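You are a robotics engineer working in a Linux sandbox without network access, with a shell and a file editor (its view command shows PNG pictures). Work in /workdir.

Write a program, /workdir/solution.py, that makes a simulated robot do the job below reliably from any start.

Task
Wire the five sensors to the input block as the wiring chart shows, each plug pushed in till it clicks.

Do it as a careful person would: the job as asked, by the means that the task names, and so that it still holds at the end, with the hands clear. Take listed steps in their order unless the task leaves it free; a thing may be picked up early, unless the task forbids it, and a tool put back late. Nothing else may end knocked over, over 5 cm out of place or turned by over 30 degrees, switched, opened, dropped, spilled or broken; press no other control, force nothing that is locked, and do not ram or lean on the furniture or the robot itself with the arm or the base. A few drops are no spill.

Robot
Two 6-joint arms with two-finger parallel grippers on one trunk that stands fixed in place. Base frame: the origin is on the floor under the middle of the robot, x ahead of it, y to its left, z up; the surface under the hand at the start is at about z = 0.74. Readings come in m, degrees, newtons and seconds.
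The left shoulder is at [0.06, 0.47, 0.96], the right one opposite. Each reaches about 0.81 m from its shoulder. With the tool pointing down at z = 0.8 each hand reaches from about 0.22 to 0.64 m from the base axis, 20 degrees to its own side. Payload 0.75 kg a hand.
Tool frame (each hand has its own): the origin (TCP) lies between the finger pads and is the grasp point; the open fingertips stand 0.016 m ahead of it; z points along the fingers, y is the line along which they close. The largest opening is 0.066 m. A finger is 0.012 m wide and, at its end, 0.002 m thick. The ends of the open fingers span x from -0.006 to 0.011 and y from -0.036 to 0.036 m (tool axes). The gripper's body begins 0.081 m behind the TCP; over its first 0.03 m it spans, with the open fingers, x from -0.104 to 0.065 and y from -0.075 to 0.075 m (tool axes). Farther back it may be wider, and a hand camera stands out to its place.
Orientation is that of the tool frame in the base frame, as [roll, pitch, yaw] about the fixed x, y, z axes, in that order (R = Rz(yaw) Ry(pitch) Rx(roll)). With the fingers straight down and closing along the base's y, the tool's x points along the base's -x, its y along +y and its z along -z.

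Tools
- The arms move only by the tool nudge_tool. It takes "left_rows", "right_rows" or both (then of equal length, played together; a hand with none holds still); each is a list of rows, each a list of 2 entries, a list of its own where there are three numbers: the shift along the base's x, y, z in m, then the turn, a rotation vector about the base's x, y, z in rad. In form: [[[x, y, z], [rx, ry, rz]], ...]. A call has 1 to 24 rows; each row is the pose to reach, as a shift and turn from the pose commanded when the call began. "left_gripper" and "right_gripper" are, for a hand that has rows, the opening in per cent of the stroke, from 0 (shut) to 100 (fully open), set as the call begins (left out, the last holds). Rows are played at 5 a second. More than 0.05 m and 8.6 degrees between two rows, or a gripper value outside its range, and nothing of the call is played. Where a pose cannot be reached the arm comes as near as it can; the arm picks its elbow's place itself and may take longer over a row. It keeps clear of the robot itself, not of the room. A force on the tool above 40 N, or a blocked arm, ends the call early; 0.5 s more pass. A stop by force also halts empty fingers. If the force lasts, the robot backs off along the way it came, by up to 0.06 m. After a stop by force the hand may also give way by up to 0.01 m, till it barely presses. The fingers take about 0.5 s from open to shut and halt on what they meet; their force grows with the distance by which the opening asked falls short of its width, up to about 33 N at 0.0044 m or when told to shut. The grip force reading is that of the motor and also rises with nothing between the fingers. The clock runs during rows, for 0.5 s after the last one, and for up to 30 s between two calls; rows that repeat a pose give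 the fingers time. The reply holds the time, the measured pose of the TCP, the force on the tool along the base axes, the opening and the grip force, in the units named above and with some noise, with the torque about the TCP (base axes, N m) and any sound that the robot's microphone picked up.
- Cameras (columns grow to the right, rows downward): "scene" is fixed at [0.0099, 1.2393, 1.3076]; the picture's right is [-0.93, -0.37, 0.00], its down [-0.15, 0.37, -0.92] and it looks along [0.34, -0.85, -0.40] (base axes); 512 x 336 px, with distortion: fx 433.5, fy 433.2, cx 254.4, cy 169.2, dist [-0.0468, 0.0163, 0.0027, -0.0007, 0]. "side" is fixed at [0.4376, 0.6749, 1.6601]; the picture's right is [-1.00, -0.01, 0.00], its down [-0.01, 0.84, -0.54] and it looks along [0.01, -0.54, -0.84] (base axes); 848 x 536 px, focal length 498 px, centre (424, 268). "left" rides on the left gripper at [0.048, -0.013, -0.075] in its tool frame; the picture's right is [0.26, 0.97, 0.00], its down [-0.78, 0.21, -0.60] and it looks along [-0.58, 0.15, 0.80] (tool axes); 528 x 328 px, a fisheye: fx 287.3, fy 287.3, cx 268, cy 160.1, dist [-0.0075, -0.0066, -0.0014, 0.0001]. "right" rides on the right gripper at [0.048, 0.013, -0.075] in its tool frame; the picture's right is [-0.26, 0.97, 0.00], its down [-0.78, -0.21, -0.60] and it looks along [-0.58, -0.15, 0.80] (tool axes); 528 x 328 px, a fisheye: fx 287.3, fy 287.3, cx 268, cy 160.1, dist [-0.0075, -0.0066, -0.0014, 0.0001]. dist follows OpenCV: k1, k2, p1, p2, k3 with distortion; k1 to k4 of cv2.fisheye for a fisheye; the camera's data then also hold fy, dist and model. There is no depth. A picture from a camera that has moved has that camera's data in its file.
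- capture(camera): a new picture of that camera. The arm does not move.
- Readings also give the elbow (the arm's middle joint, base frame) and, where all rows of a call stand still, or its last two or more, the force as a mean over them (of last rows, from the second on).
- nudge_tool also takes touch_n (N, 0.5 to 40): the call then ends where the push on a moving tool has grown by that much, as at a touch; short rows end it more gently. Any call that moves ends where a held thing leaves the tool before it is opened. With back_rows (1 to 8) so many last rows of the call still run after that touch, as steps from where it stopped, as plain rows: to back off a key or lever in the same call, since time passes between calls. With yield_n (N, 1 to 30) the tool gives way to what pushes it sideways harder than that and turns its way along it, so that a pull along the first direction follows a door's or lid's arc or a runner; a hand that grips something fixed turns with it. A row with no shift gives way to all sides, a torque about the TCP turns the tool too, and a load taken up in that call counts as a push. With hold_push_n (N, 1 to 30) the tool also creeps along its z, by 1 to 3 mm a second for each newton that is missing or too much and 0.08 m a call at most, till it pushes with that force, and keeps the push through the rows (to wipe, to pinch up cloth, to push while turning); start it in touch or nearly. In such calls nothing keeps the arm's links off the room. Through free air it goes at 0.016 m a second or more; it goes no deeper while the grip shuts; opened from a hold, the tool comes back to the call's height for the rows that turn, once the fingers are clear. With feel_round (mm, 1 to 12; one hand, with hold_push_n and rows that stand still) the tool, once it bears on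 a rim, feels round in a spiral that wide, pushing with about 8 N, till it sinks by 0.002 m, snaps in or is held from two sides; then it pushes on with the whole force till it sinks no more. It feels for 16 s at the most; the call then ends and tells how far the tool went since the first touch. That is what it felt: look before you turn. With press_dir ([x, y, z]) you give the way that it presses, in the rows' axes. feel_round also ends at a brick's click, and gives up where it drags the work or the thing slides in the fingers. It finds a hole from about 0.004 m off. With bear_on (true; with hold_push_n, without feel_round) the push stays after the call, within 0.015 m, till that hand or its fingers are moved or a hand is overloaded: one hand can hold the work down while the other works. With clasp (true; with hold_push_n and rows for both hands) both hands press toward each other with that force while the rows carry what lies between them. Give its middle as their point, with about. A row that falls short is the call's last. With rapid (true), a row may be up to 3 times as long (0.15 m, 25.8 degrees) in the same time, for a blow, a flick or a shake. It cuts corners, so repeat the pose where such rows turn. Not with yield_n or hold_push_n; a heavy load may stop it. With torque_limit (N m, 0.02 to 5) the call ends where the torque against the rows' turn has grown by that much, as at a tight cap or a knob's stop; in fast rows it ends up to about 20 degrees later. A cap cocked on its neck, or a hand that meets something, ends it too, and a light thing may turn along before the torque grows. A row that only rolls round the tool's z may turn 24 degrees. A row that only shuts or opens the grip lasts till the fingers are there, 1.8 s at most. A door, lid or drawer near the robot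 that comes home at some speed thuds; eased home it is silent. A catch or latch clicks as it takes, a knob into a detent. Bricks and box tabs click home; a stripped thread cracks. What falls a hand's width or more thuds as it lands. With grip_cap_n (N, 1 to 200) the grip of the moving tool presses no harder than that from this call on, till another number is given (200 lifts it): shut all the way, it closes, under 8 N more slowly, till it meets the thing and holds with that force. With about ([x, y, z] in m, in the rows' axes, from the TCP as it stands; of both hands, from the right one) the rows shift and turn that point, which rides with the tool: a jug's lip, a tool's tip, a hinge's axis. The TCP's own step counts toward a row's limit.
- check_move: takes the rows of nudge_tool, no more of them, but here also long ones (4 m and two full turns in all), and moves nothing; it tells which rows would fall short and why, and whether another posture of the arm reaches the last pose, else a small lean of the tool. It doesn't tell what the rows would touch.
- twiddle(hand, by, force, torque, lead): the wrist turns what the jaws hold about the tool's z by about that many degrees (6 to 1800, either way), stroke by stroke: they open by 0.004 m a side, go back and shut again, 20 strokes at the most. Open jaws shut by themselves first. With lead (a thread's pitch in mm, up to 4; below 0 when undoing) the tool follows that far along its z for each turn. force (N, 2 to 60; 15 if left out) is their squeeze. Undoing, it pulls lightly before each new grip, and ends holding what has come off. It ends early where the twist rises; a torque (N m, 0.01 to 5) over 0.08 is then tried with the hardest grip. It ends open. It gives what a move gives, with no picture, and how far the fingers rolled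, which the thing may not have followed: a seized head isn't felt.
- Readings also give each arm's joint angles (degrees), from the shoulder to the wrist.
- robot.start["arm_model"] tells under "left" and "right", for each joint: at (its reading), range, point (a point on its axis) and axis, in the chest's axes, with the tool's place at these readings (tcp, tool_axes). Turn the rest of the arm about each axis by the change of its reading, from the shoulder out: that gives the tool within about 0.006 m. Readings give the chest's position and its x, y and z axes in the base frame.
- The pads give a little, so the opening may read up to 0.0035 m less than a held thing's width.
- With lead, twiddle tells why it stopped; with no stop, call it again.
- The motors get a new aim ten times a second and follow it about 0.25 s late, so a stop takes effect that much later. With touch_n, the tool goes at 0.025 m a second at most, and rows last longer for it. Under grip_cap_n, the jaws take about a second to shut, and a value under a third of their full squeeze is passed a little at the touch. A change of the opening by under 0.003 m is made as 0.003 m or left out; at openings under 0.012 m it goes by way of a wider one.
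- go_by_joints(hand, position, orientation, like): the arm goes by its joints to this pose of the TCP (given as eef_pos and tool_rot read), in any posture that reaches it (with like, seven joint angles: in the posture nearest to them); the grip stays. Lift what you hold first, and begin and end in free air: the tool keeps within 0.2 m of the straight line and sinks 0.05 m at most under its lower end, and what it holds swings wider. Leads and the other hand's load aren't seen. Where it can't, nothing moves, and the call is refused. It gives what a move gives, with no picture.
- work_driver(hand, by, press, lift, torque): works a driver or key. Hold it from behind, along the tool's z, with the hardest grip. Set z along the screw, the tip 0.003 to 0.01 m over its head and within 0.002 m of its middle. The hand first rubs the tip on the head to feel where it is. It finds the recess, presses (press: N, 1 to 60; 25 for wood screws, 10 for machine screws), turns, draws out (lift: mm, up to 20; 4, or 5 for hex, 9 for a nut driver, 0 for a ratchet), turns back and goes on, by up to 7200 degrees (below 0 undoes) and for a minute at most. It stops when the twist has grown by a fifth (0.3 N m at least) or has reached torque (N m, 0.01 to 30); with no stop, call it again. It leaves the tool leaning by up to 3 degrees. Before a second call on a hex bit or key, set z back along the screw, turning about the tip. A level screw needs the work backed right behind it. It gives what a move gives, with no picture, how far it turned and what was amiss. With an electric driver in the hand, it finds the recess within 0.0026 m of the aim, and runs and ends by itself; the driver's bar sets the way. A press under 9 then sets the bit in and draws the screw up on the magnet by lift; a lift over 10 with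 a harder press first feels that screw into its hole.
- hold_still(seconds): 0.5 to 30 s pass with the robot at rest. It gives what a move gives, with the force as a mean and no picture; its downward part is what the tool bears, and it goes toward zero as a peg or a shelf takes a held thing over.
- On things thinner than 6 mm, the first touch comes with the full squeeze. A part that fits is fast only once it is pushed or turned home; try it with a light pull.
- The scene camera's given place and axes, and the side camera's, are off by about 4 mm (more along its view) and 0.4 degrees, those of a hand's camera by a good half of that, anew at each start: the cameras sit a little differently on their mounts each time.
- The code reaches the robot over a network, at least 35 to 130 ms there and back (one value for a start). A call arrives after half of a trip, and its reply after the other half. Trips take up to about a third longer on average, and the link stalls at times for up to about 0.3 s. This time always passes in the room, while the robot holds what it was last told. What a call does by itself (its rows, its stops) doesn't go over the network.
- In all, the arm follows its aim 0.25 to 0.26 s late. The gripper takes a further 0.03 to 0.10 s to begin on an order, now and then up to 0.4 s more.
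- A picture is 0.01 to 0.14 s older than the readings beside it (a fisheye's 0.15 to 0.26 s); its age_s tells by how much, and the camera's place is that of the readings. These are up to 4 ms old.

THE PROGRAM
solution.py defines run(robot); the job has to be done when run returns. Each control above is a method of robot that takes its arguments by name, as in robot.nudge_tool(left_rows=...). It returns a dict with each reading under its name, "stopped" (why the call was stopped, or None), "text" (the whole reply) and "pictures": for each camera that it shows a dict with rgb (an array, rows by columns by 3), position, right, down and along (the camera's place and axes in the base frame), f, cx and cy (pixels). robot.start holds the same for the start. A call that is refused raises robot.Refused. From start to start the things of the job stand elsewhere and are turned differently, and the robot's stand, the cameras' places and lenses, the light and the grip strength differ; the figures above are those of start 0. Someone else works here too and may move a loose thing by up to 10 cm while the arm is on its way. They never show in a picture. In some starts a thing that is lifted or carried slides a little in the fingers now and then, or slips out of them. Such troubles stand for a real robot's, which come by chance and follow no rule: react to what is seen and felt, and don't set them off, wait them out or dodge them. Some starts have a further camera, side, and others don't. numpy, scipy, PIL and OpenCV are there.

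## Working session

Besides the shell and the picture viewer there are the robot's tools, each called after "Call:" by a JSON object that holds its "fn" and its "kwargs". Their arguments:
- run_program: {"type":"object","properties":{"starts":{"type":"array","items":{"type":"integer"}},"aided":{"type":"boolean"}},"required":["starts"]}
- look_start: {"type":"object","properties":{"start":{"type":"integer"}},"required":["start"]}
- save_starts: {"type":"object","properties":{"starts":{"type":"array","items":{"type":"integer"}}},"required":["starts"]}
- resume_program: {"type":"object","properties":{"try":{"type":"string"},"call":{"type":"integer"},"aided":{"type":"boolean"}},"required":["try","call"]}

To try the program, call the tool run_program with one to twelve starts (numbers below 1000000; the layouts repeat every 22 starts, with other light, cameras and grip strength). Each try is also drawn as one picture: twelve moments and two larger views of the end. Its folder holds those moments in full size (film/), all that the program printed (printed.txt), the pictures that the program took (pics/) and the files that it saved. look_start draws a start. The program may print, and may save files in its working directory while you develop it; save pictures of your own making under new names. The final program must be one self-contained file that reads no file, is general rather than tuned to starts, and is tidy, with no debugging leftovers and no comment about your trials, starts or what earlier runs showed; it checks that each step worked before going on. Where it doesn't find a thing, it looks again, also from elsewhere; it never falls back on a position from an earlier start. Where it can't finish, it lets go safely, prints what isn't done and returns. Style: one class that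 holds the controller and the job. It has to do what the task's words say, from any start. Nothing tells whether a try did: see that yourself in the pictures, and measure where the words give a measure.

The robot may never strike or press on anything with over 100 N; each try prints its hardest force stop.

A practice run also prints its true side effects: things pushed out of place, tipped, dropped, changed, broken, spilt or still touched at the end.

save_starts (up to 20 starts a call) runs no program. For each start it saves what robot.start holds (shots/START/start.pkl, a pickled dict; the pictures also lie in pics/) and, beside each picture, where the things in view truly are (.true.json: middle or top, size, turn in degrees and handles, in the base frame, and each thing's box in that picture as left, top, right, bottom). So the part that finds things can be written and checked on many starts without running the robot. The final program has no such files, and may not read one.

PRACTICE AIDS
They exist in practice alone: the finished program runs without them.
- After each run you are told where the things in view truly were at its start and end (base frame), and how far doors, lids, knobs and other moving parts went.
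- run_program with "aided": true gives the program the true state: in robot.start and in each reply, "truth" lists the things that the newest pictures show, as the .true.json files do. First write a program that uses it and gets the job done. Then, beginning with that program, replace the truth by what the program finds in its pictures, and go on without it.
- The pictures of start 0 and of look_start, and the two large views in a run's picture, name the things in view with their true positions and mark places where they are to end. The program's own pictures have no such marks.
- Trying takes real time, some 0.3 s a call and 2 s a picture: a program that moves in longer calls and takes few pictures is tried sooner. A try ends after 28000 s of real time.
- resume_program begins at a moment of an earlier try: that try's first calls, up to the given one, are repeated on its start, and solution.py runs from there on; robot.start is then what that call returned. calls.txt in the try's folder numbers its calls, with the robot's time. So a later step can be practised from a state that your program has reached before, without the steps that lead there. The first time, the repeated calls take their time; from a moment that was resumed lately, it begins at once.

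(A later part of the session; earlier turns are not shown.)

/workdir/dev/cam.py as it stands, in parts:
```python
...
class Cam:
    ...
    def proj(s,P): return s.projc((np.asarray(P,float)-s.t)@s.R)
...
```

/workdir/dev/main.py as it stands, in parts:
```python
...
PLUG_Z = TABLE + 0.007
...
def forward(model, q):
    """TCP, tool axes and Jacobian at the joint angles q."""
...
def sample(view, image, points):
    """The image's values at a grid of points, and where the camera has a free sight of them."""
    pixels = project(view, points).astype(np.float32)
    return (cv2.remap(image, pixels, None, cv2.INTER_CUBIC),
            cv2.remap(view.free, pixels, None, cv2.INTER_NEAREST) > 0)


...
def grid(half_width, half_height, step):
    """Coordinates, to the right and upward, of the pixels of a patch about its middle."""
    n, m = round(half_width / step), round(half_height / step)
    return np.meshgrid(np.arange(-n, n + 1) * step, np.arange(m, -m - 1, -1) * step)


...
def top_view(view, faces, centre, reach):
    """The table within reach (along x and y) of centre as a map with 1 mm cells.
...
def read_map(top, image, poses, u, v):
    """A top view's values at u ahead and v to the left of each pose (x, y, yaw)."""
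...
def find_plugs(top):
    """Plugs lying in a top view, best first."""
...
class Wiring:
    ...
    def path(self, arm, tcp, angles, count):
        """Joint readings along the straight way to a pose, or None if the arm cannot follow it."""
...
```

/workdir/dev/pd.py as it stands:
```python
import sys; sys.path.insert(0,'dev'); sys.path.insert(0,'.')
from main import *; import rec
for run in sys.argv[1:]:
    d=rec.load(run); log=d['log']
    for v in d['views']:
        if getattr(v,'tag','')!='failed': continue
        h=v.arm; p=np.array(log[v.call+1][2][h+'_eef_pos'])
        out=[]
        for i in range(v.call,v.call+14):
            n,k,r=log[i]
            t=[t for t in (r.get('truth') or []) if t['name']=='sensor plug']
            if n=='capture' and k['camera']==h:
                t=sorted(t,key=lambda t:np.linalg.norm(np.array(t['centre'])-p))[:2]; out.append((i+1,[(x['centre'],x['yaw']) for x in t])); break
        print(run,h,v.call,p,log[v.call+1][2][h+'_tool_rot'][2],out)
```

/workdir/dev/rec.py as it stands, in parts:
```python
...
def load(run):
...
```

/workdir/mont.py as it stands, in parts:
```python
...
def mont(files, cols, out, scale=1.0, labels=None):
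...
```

View /workdir/v/a.png

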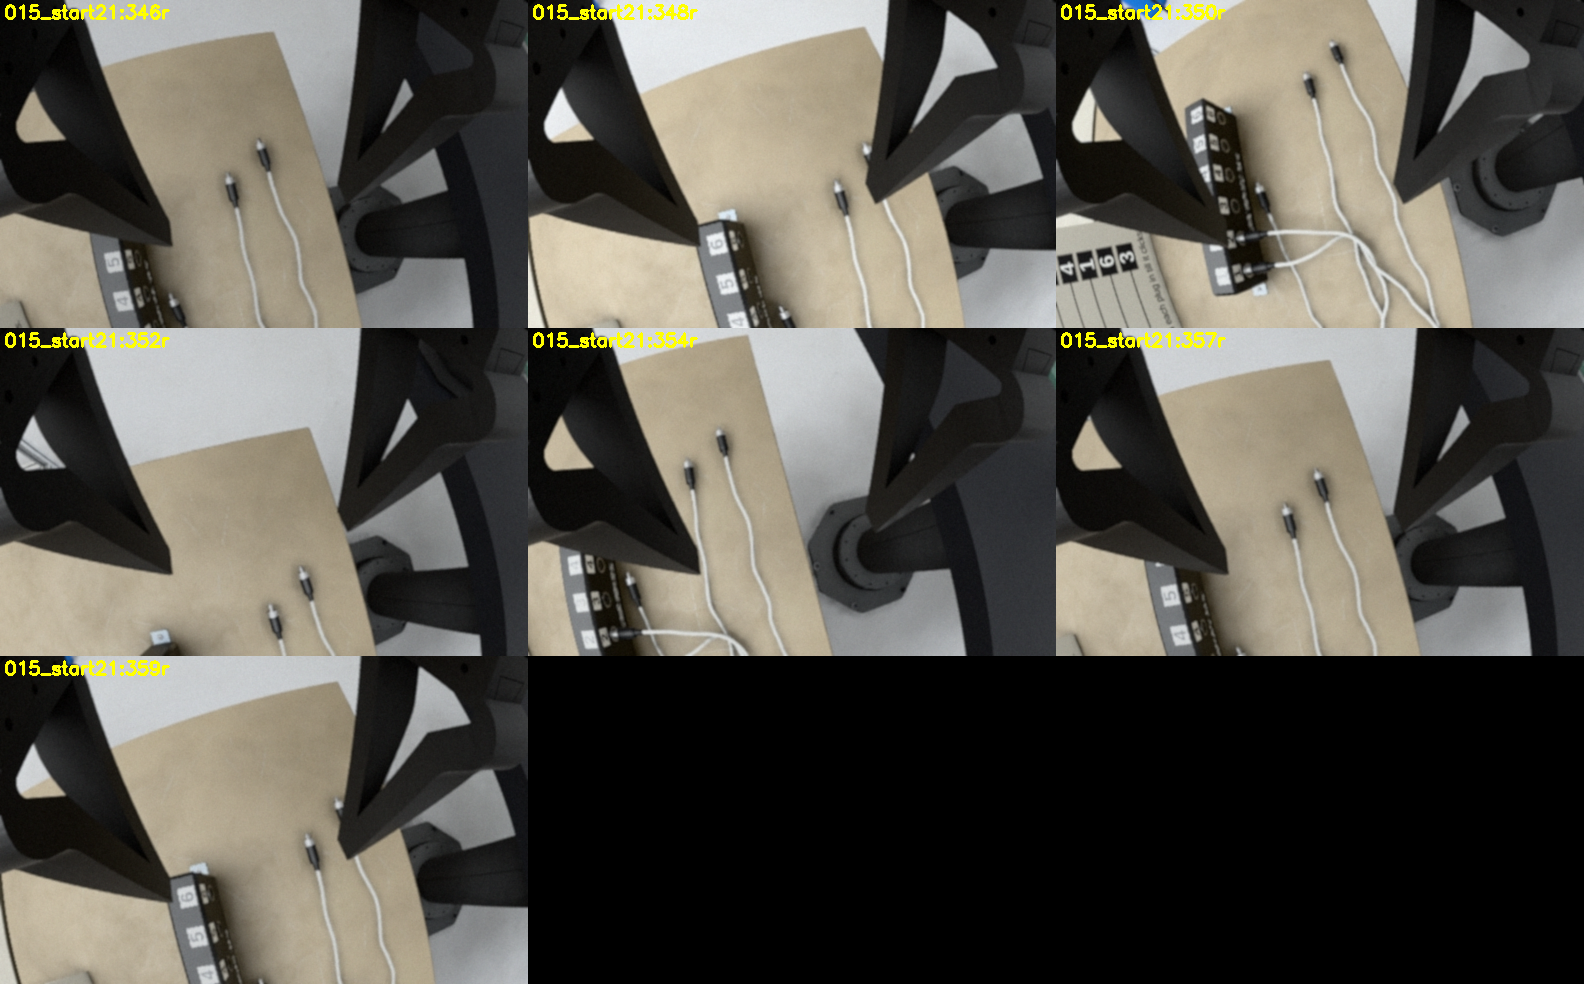

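```bash
cd /workdir && ls shots | tr '\n' ' '; ls shots/0 shots/0/pics | head -20; python3 - <<'EOF'
import json,glob
d=json.load(open(glob.glob('shots/0/pics/*side.true.json')[0])); print(str(d)[:700])
EOF
ls dev; grep -n "face" dev/*.py | grep -i "0.46\|layout" | head
```

```text
0 1 10 11 12 13 14 15 16 17 18 19 2 20 21 22 23 24 25 26 27 28 29 3 30 31 32 33 34 35 36 37 38 39 4 5 6 7 8 9 shots/0:
pics
start.pkl

shots/0/pics:
000_left.json
000_left.png
000_left.true.json
000_right.json
000_right.png
000_right.true.json
000_scene.json
000_scene.png
000_scene.true.json
000_side.json
000_side.png
000_side.true.json
{'time_s': 0.0, 'things': [{'name': 'sensor lead', 'centre': [0.353, 0.096, 0.744], 'corners': [[0.341, -0.216, 0.746], [0.341, -0.216, 0.746], [0.392, 0.404, 0.746], [0.392, 0.404, 0.746]], 'top_z': 0.747, 'box': [451, 176, 474, 408]}, {'name': 'sensor plug', 'centre': [0.396, 0.426, 0.746], 'size': [0.014, 0.014, 0.05], 'yaw': 170.0, 'tilt': 90, 'foot_top_z': [0.737, 0.756], 'box': [445, 408, 455, 436]}, {'name': 'sensor plug', 'centre': [0.34, -0.238, 0.746], 'size': [0.014, 0.014, 0.05], 'yaw': -2.0, 'tilt': 90, 'foot_top_z': [0.737, 0.756], 'box': [465, 149, 470, 157]}, {'name': 'sensor lead', 'centre': [0.368, 0.173, 0.743], 'corners': [[0.341, 0.475, 0.747], [0.385, -0.135, 0.747], [0
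__pycache__
ba.pkl
ba2.pkl
cam.py
face.py
ih.py
kin.py
main.py
main_v1.py
main_v2.py
pd.py
plot.py
rec.py
res.py
rig.py
stops.py
t1.py
t10.py
t11.py
t12.py
t13.py
t14.py
t15.py
t16.py
t17.py
t18.py
t2.py
t2b.py
t3.py
t4.py
t5.py
t6.py
t7.py
t8.py
t9.py
tr.py
wrap.py
```

```bash
cd /workdir && grep -l "shots" dev/*.py; grep -n "0.4[0-9], *0\.[23]\|FACES\|faces *=" dev/t*.py dev/pd.py dev/face.py | cut -c1-260 | head; python3 - <<'EOF'
import json,glob,numpy as np
for s in range(22):
    P={}
    for n in (s,s+22):
        for f in glob.glob(f'shots/{n}/pics/*.true.json'):
            for t in json.load(open(f))['things']:
                if t['name']=='sensor plug': P[tuple(np.round(t['centre'][:2],2))]=t['centre']
    p=np.array(sorted(P.values(),key=lambda c:c[1])); print(s,len(p),p.mean(0).round(2)[:2],p[:,0].min(),p[:,0].max())
EOF
```

```text
dev/t5.py
dev/t6.py
dev/t7.py
dev/t10.py:7:    faces={**d['arms']['left'].faces,**d['arms']['right'].faces}; mid=(faces['rail'][1]+faces['block'][1])/2
dev/t16.py:4:    d=rec.load(run); r=Record(start=d['start']); w=Wiring(r); w.faces=d['extra']['faces']; w.chart=d['extra']['chart']
0 10 [0.42 0.09] 0.34 0.526
1 10 [0.32 0.14] 0.236 0.448
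2 10 [0.34 0.09] 0.278 0.404
3 10 [ 0.42 -0.02] 0.339 0.532
4 10 [0.39 0.06] 0.297 0.476
5 10 [0.35 0.01] 0.254 0.44
6 11 [0.41 0.04] 0.309 0.498
7 10 [0.41 0.1 ] 0.298 0.478
8 10 [0.44 0.03] 0.367 0.529
9 10 [ 0.33 -0.1 ] 0.219 0.488
10 10 [ 0.39 -0.02] 0.317 0.477
11 10 [0.42 0.  ] 0.343 0.527
12 10 [0.37 0.08] 0.315 0.457
13 10 [0.4  0.13] 0.305 0.494
14 10 [0.44 0.05] 0.335 0.539
15 10 [ 0.39 -0.02] 0.302 0.48
16 11 [0.39 0.09] 0.285 0.498
17 10 [0.33 0.07] 0.247 0.436
18 10 [ 0.45 -0.07] 0.334 0.551
19 10 [0.44 0.03] 0.341 0.533
20 10 [0.46 0.1 ] 0.374 0.532
21 10 [0.51 0.16] 0.401 0.601
```

```bash
cd /workdir && sed -n 1,30p dev/t6.py | cut -c1-220; sed -n 1,14p dev/t7.py | cut -c1-220; ls *.pkl *.json *.npy *.txt 2>/dev/null; cat mont.py
```

```text
import sys; sys.path.insert(0,'dev'); sys.path.insert(0,'.')
import pickle, numpy as np, cv2
from cam import Cam
from scipy.spatial.transform import Rotation as Rot
from scipy.ndimage import map_coordinates, distance_transform_edt as edt
from scipy.optimize import least_squares
np.set_printoptions(precision=4,suppress=True,linewidth=200)
items=[]
for h,s in (('left',-1),('right',1)):
    for i in range(40):
        d=pickle.load(open(f'shots/{i}/start.pkl','rb')); c=Cam(d['pictures'][h])
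        R=Rot.from_euler('xyz',d[h+'_tool_rot'],degrees=True).as_matrix()
        c.R=R.T@c.R; c.t=np.array([0.0476,0.0127*s,-0.0752])
        g=cv2.GaussianBlur(c.rgb.max(-1),(0,0),0.7); m=g<0.45*np.median(g[:70,200:330])
        sd=cv2.GaussianBlur((edt(~m)-edt(m)).astype(np.float32),(0,0),1); items.append((c,s,sd))
def pts(sh,s):
    out=[]
    for k,side in enumerate((s,-s)):
        a,b,c,d=sh[4*k:4*k+4]
        V=np.array([[a-c*0.03,-0.014],[a,0.016],[b,0.016],[b+d*0.02,-0.004]]); y=side*sh[8]
        for i,n in ((0,10),(1,6),(2,10)):
            t=np.linspace(.15,.85,n)[:,None]; p=V[i]*(1-t)+V[i+1]*t; out.append(np.c_[p[:,0],np.full(n,y),p[:,1]])
    return np.vstack(out)
def res(sh,dl,it):
    c,s,sd=it; u=c.proj(pts(sh,s)-dl); return map_coordinates(sd,[u[:,1],u[:,0]],order=1,mode='nearest')
sh=np.array([-.005,.0065,.28,.33,-.005,.0065,.28,.33,.0345]); D=np.zeros((80,3))
for k in range(6):
    for i,it in enumerate(items): D[i]=least_squares(lambda d:np.r_[res(sh,d,it),d/0.003],D[i],loss='cauchy' if k else 'soft_l1',x_scale=1e-3,diff_step=None).x
    e=np.array([np.median(abs(res(sh,D[i],it))) for i,it in enumerate(items)]); ok=e<np.percentile(e,70)
    D-=D[e<1].mean(0)
import sys; sys.path.insert(0,'dev')
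import pickle,numpy as np,json,glob
from face import *; from cam import Cam
for i in range(22):
    out={}
    for kind,yr in (('rail',0.3),('block',-0.14)):
        best=(-1,)
        for j in (i,i+22):
            if j>39: continue
            d=pickle.load(open(f'shots/{j}/start.pkl','rb'))
            for cn in ('side',):
                if cn not in d['pictures']: continue
                c=Cam(d['pictures'][cn]); 
                if c.t[0]>0.55: continue
import sys, cv2, numpy as np
def mont(files, cols, out, scale=1.0, labels=None):
    ims=[]
    for i,f in enumerate(files):
        im=cv2.imread(f) if isinstance(f,str) else f
        if im is None: im=np.zeros((10,10,3),np.uint8)
        if scale!=1: im=cv2.resize(im,None,fx=scale,fy=scale,interpolation=cv2.INTER_AREA if scale<1 else cv2.INTER_CUBIC)
        im=im.copy()
        if labels: cv2.putText(im,str(labels[i]),(4,18),0,0.6,(0,255,255),2)
        ims.append(im)
    h=max(i.shape[0] for i in ims); w=max(i.shape[1] for i in ims)
    rows=(len(ims)+cols-1)//cols
    M=np.zeros((rows*h,cols*w,3),np.uint8)
    for k,im in enumerate(ims):
        M[k//cols*h:k//cols*h+im.shape[0],k%cols*w:k%cols*w+im.shape[1]]=im
    cv2.imwrite(out,M)
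```

```bash
cd /workdir && sed -n 1,30p dev/cam.py; ls shots/9/pics shots/31/pics | grep png; python3 - <<'EOF'
import sys; sys.path.insert(0,'dev'); sys.path.insert(0,'.')
import pickle,numpy as np,cv2
from cam import Cam; from mont import mont
ims=[]
for s,cn in ((0,'side'),(9,'side'),(9,'scene'),(21,'scene')):
    d=pickle.load(open(f'shots/{s}/start.pkl','rb'))
    if cn not in d['pictures']: continue
    c=Cam(d['pictures'][cn]); im=np.ascontiguousarray((255*(d['pictures'][cn]['rgb'][...,::-1]/255.)**0.6).astype(np.uint8))
    def line(P,col): cv2.polylines(im,[c.proj(np.array(P)).round().astype(np.int32)],False,col,1)
    for z,col in ((0.76,(0,255,0)),):
        line([[0.16,y,z] for y in np.linspace(-0.62,0.62,20)],col)
    for y0 in (0.47,-0.47):
        a=np.linspace(0,6.3,30)
        line(np.c_[0.06+0.1*np.cos(a),y0+0.1*np.sin(a),0*a+0.77],(0,255,255))
        line(np.c_[0.06+0.06*np.cos(a),y0+0.06*np.sin(a),0*a+0.86],(0,0,255))
        line([[0.06,y0,0.76],[0.06,y0,0.96]],(255,0,0))
    ims.append(cv2.resize(im,(848,536)))
mont(ims,2,'v/a.png',1)
EOF
```

```text
import numpy as np, cv2
class Cam:
    def __init__(s,p):
        s.rgb=p.get('rgb'); s.f=p['f']; s.cx=p['cx']; s.cy=p['cy']; s.k=np.array(p.get('dist',[0,0,0,0,0]),float); s.model=p.get('model','pin')
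        R=np.array([p['right'],p['down'],p['along']],float).T
        u,_,vt=np.linalg.svd(R); s.R=u@vt; s.t=np.array(p['position'],float)
    def projc(s,q):
        q=np.asarray(q,float)
        if s.model=='fisheye':
            r=np.hypot(q[...,0],q[...,1])+1e-12; th=np.arctan2(r,q[...,2]); t2=th*th
            d=th*(1+t2*(s.k[0]+t2*(s.k[1]+t2*(s.k[2]+t2*s.k[3]))))
            return np.stack([s.cx+s.f*d*q[...,0]/r,s.cy+s.f*d*q[...,1]/r],-1)
        x=q[...,0]/q[...,2];y=q[...,1]/q[...,2]; r2=x*x+y*y; k=s.k
        g=1+r2*(k[0]+r2*(k[1]+r2*k[4]))
        return np.stack([s.cx+s.f*(x*g+2*k[2]*x*y+k[3]*(r2+2*x*x)),s.cy+s.f*(y*g+k[2]*(r2+2*y*y)+2*k[3]*x*y)],-1)
    def proj(s,P): return s.projc((np.asarray(P,float)-s.t)@s.R)
    def rayc(s,uv):
        uv=np.asarray(uv,float); x=(uv[...,0]-s.cx)/s.f; y=(uv[...,1]-s.cy)/s.f
        d=np.hypot(x,y)+1e-12; th=d.copy()
        for _ in range(6):
            t2=th*th; th=d/(1+t2*(s.k[0]+t2*(s.k[1]+t2*(s.k[2]+t2*s.k[3]))))
        return np.stack([np.sin(th)*x/d,np.sin(th)*y/d,np.cos(th)],-1)
    def ray(s,uv): return s.rayc(uv)@s.R.T
    def warp(s,P):
        uv=s.proj(P).astype(np.float32); return cv2.remap(s.rgb,uv[...,0],uv[...,1],cv2.INTER_CUBIC)
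000_left.png
000_right.png
000_scene.png
000_side.png
000_left.png
000_right.png
000_scene.png
000_side.png
```

View /workdir/v/a.png

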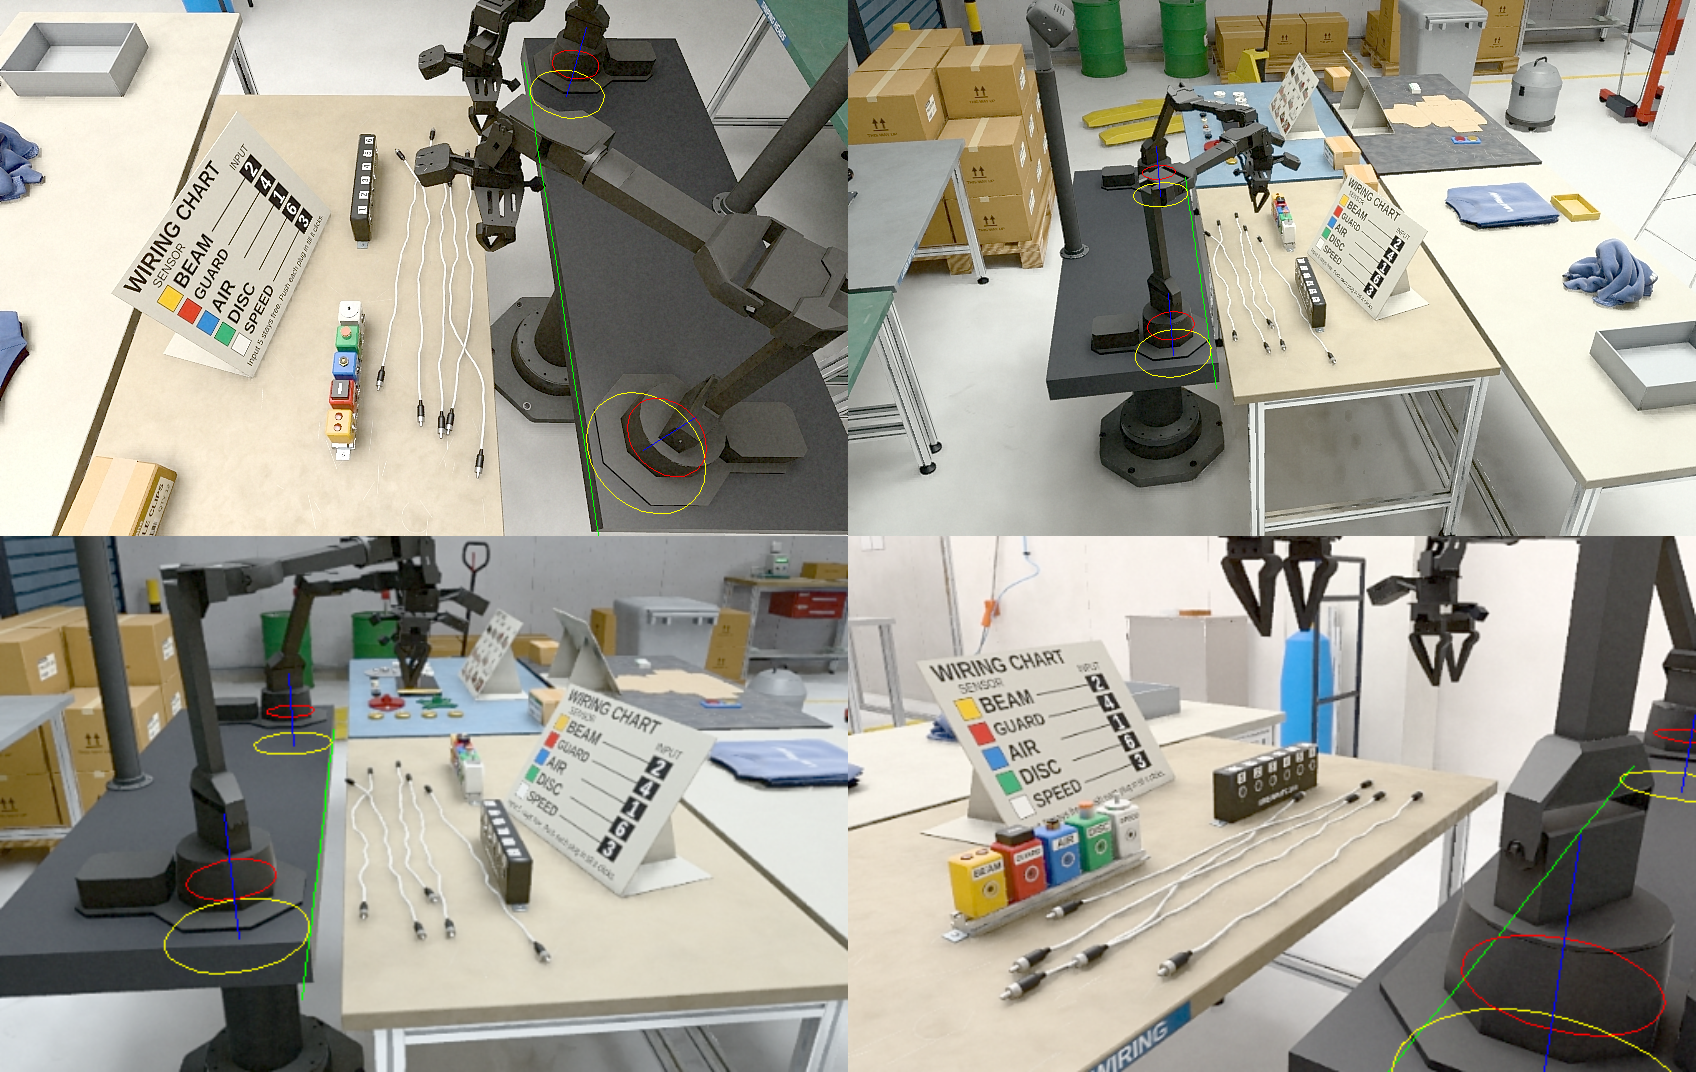

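```bash
cd /workdir && python3 - <<'EOF'
import sys; sys.path.insert(0,'dev'); sys.path.insert(0,'.')
import pickle,numpy as np,cv2
from cam import Cam; from mont import mont
from scipy.optimize import least_squares
def cam(s,cn):
    d=pickle.load(open(f'shots/{s}/start.pkl','rb')); return Cam(d['pictures'][cn]),d
obs=[(0,'side',(522,39)),(9,'side',(371,368)),(9,'scene',(313,405))]
def res(p):
    r=[]
    for s,cn,uv in obs:
        c,_=cam(s,cn); h,w=c.rgb.shape[:2]; r+=list(c.proj(p)-np.array(uv)*[w/848,h/536])
    return r
f=least_squares(res,[0.17,-0.6,0.8]); print(f.x,np.round(f.fun,1))
print(set((tuple(np.round(cam(s,'left')[1]['chest position'],3))) for s in range(40)))
EOF
```

```text
[ 0.17565127 -0.6156591   0.8353497 ] [ 1.2 -0.2  2.2 -4.5 -1.1  3.7]
{(np.float64(-0.0), np.float64(-0.0), np.float64(0.96))}
```

```bash
cd /workdir && cat > dev/t19.py <<'EOF'
"detector check on recorded survey views"
import sys; sys.path.insert(0,'dev'); sys.path.insert(0,'.')
import main; from main import *; import rec; from mont import mont
ims=[];lab=[];tot=hit=0;false=[]
for run in sys.argv[1:]:
    d=rec.load(run); faces=d['extra']['faces']; mid=(faces['rail'][1]+faces['block'][1])/2; done=set()
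    for v in d['views']:
        if v.call<36 or getattr(v,'tag',None) or not v.truth: continue
        T=v.truth['things'] if isinstance(v.truth,dict) else v.truth
        P=np.array([t['centre'] for t in T if t['name']=='sensor plug']).reshape(-1,3)
        key=(v.arm,tuple(v.place.round(2)),tuple(P.round(2).ravel()))
        if key in done: continue
        done.add(key)
        A=d['arms'][v.arm]; tcp,axes,_=forward(A.model,v.q+A.offset); ray=axes@np.array([-0.42,0.14*A.side,0.9]); c=v.place+ray*(PLUG_Z-v.place[2])/ray[2]
        close=np.linalg.norm(c-v.place)<0.3
        top=top_view(v,faces,c,(0.07,0.07) if close else (0.17,0.22)); found=find_plugs(top)
        def crop(p,name):
            u,w=grid(0.05,0.05,0.0005); a,_=sample(v,v.rgb,np.dstack([p[0]+u,p[1]+w,0*u+PLUG_Z]))
            t=read_map(top,np.dstack([top.tones,top.seen]),[p[0],p[1],0],u,w).reshape(*u.shape,3)
            g=lambda x: np.dstack([x*t[...,2]*200,x*200,x*200])
            ims.append(np.clip(np.hstack([a[...,::-1],g(t[...,1])]),0,255).astype(np.uint8)); lab.append(f'{run[-2:]}:{v.call} {name}')
        for p in P[P[:,2]<0.756]:
            vis=read_map(top,top.seen,[p[0],p[1],0],*grid(0.008,0.025,0.002)).mean()
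            if vis<0.8: continue
            tot+=1; m=[f for f in found if np.linalg.norm((f.place-p)[:2])<0.022]
            if m: hit+=1
            else: crop(p,'miss')
        for f in found:
            img=v.place+(P-v.place)*((PLUG_Z-v.place[2])/(P[:,2]-v.place[2]))[:,None]
            if not len(P) or np.linalg.norm((img-f.place)[:,:2],axis=1).min()>0.025: false.append(round(f.score,2)); crop(f.place,'F%.2f'%f.score)
print(tot,hit,false,len(ims))
k=np.unique(np.linspace(0,len(ims)-1,min(len(ims),24)).astype(int))
if ims: mont([ims[i] for i in k],4,'v/a.png',1,[lab[i] for i in k])
EOF
time python3 dev/t19.py 015_start21 015_start9 015_start18 014_start0 014_start4
```

```text
Traceback (most recent call last):
  File "/workdir/dev/t19.py", line 30, in <module>
    if not len(P) or np.linalg.norm((img-f.place)[:,:2],axis=1).min()>0.025: false.append(round(f.score,2)); crop(f.place,'F%.2f'%f.score)
                                                                                                             ~~~~^^^^^^^^^^^^^^^^^^^^^^^^^
  File "/workdir/dev/t19.py", line 19, in crop
    t=read_map(top,np.dstack([top.tones,top.seen]),[p[0],p[1],0],u,w).reshape(*u.shape,3)
      ~~~~~~~~^^^^^^^^^^^^^^^^^^^^^^^^^^^^^^^^^^^^^^^^^^^^^^^^^^^^^^^
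  File "/workdir/dev/main.py", line 362, in read_map
    return cv2.remap(image.astype(np.float32), cells.astype(np.float32), None, cv2.INTER_LINEAR)
           ~~~~~~~~~^^^^^^^^^^^^^^^^^^^^^^^^^^^^^^^^^^^^^^^^^^^^^^^^^^^^^^^^^^^^^^^^^^^^^^^^^^^^
cv2.error: OpenCV(4.12.0) /io/opencv/modules/imgproc/src/imgwarp.cpp:1713: error: (-215:Assertion failed) dst.cols < SHRT_MAX && dst.rows < SHRT_MAX && src.cols < SHRT_MAX && src.rows < SHRT_MAX in function 'remap'


real	0m3.584s
user	0m3.126s
sys	0m0.583s
```

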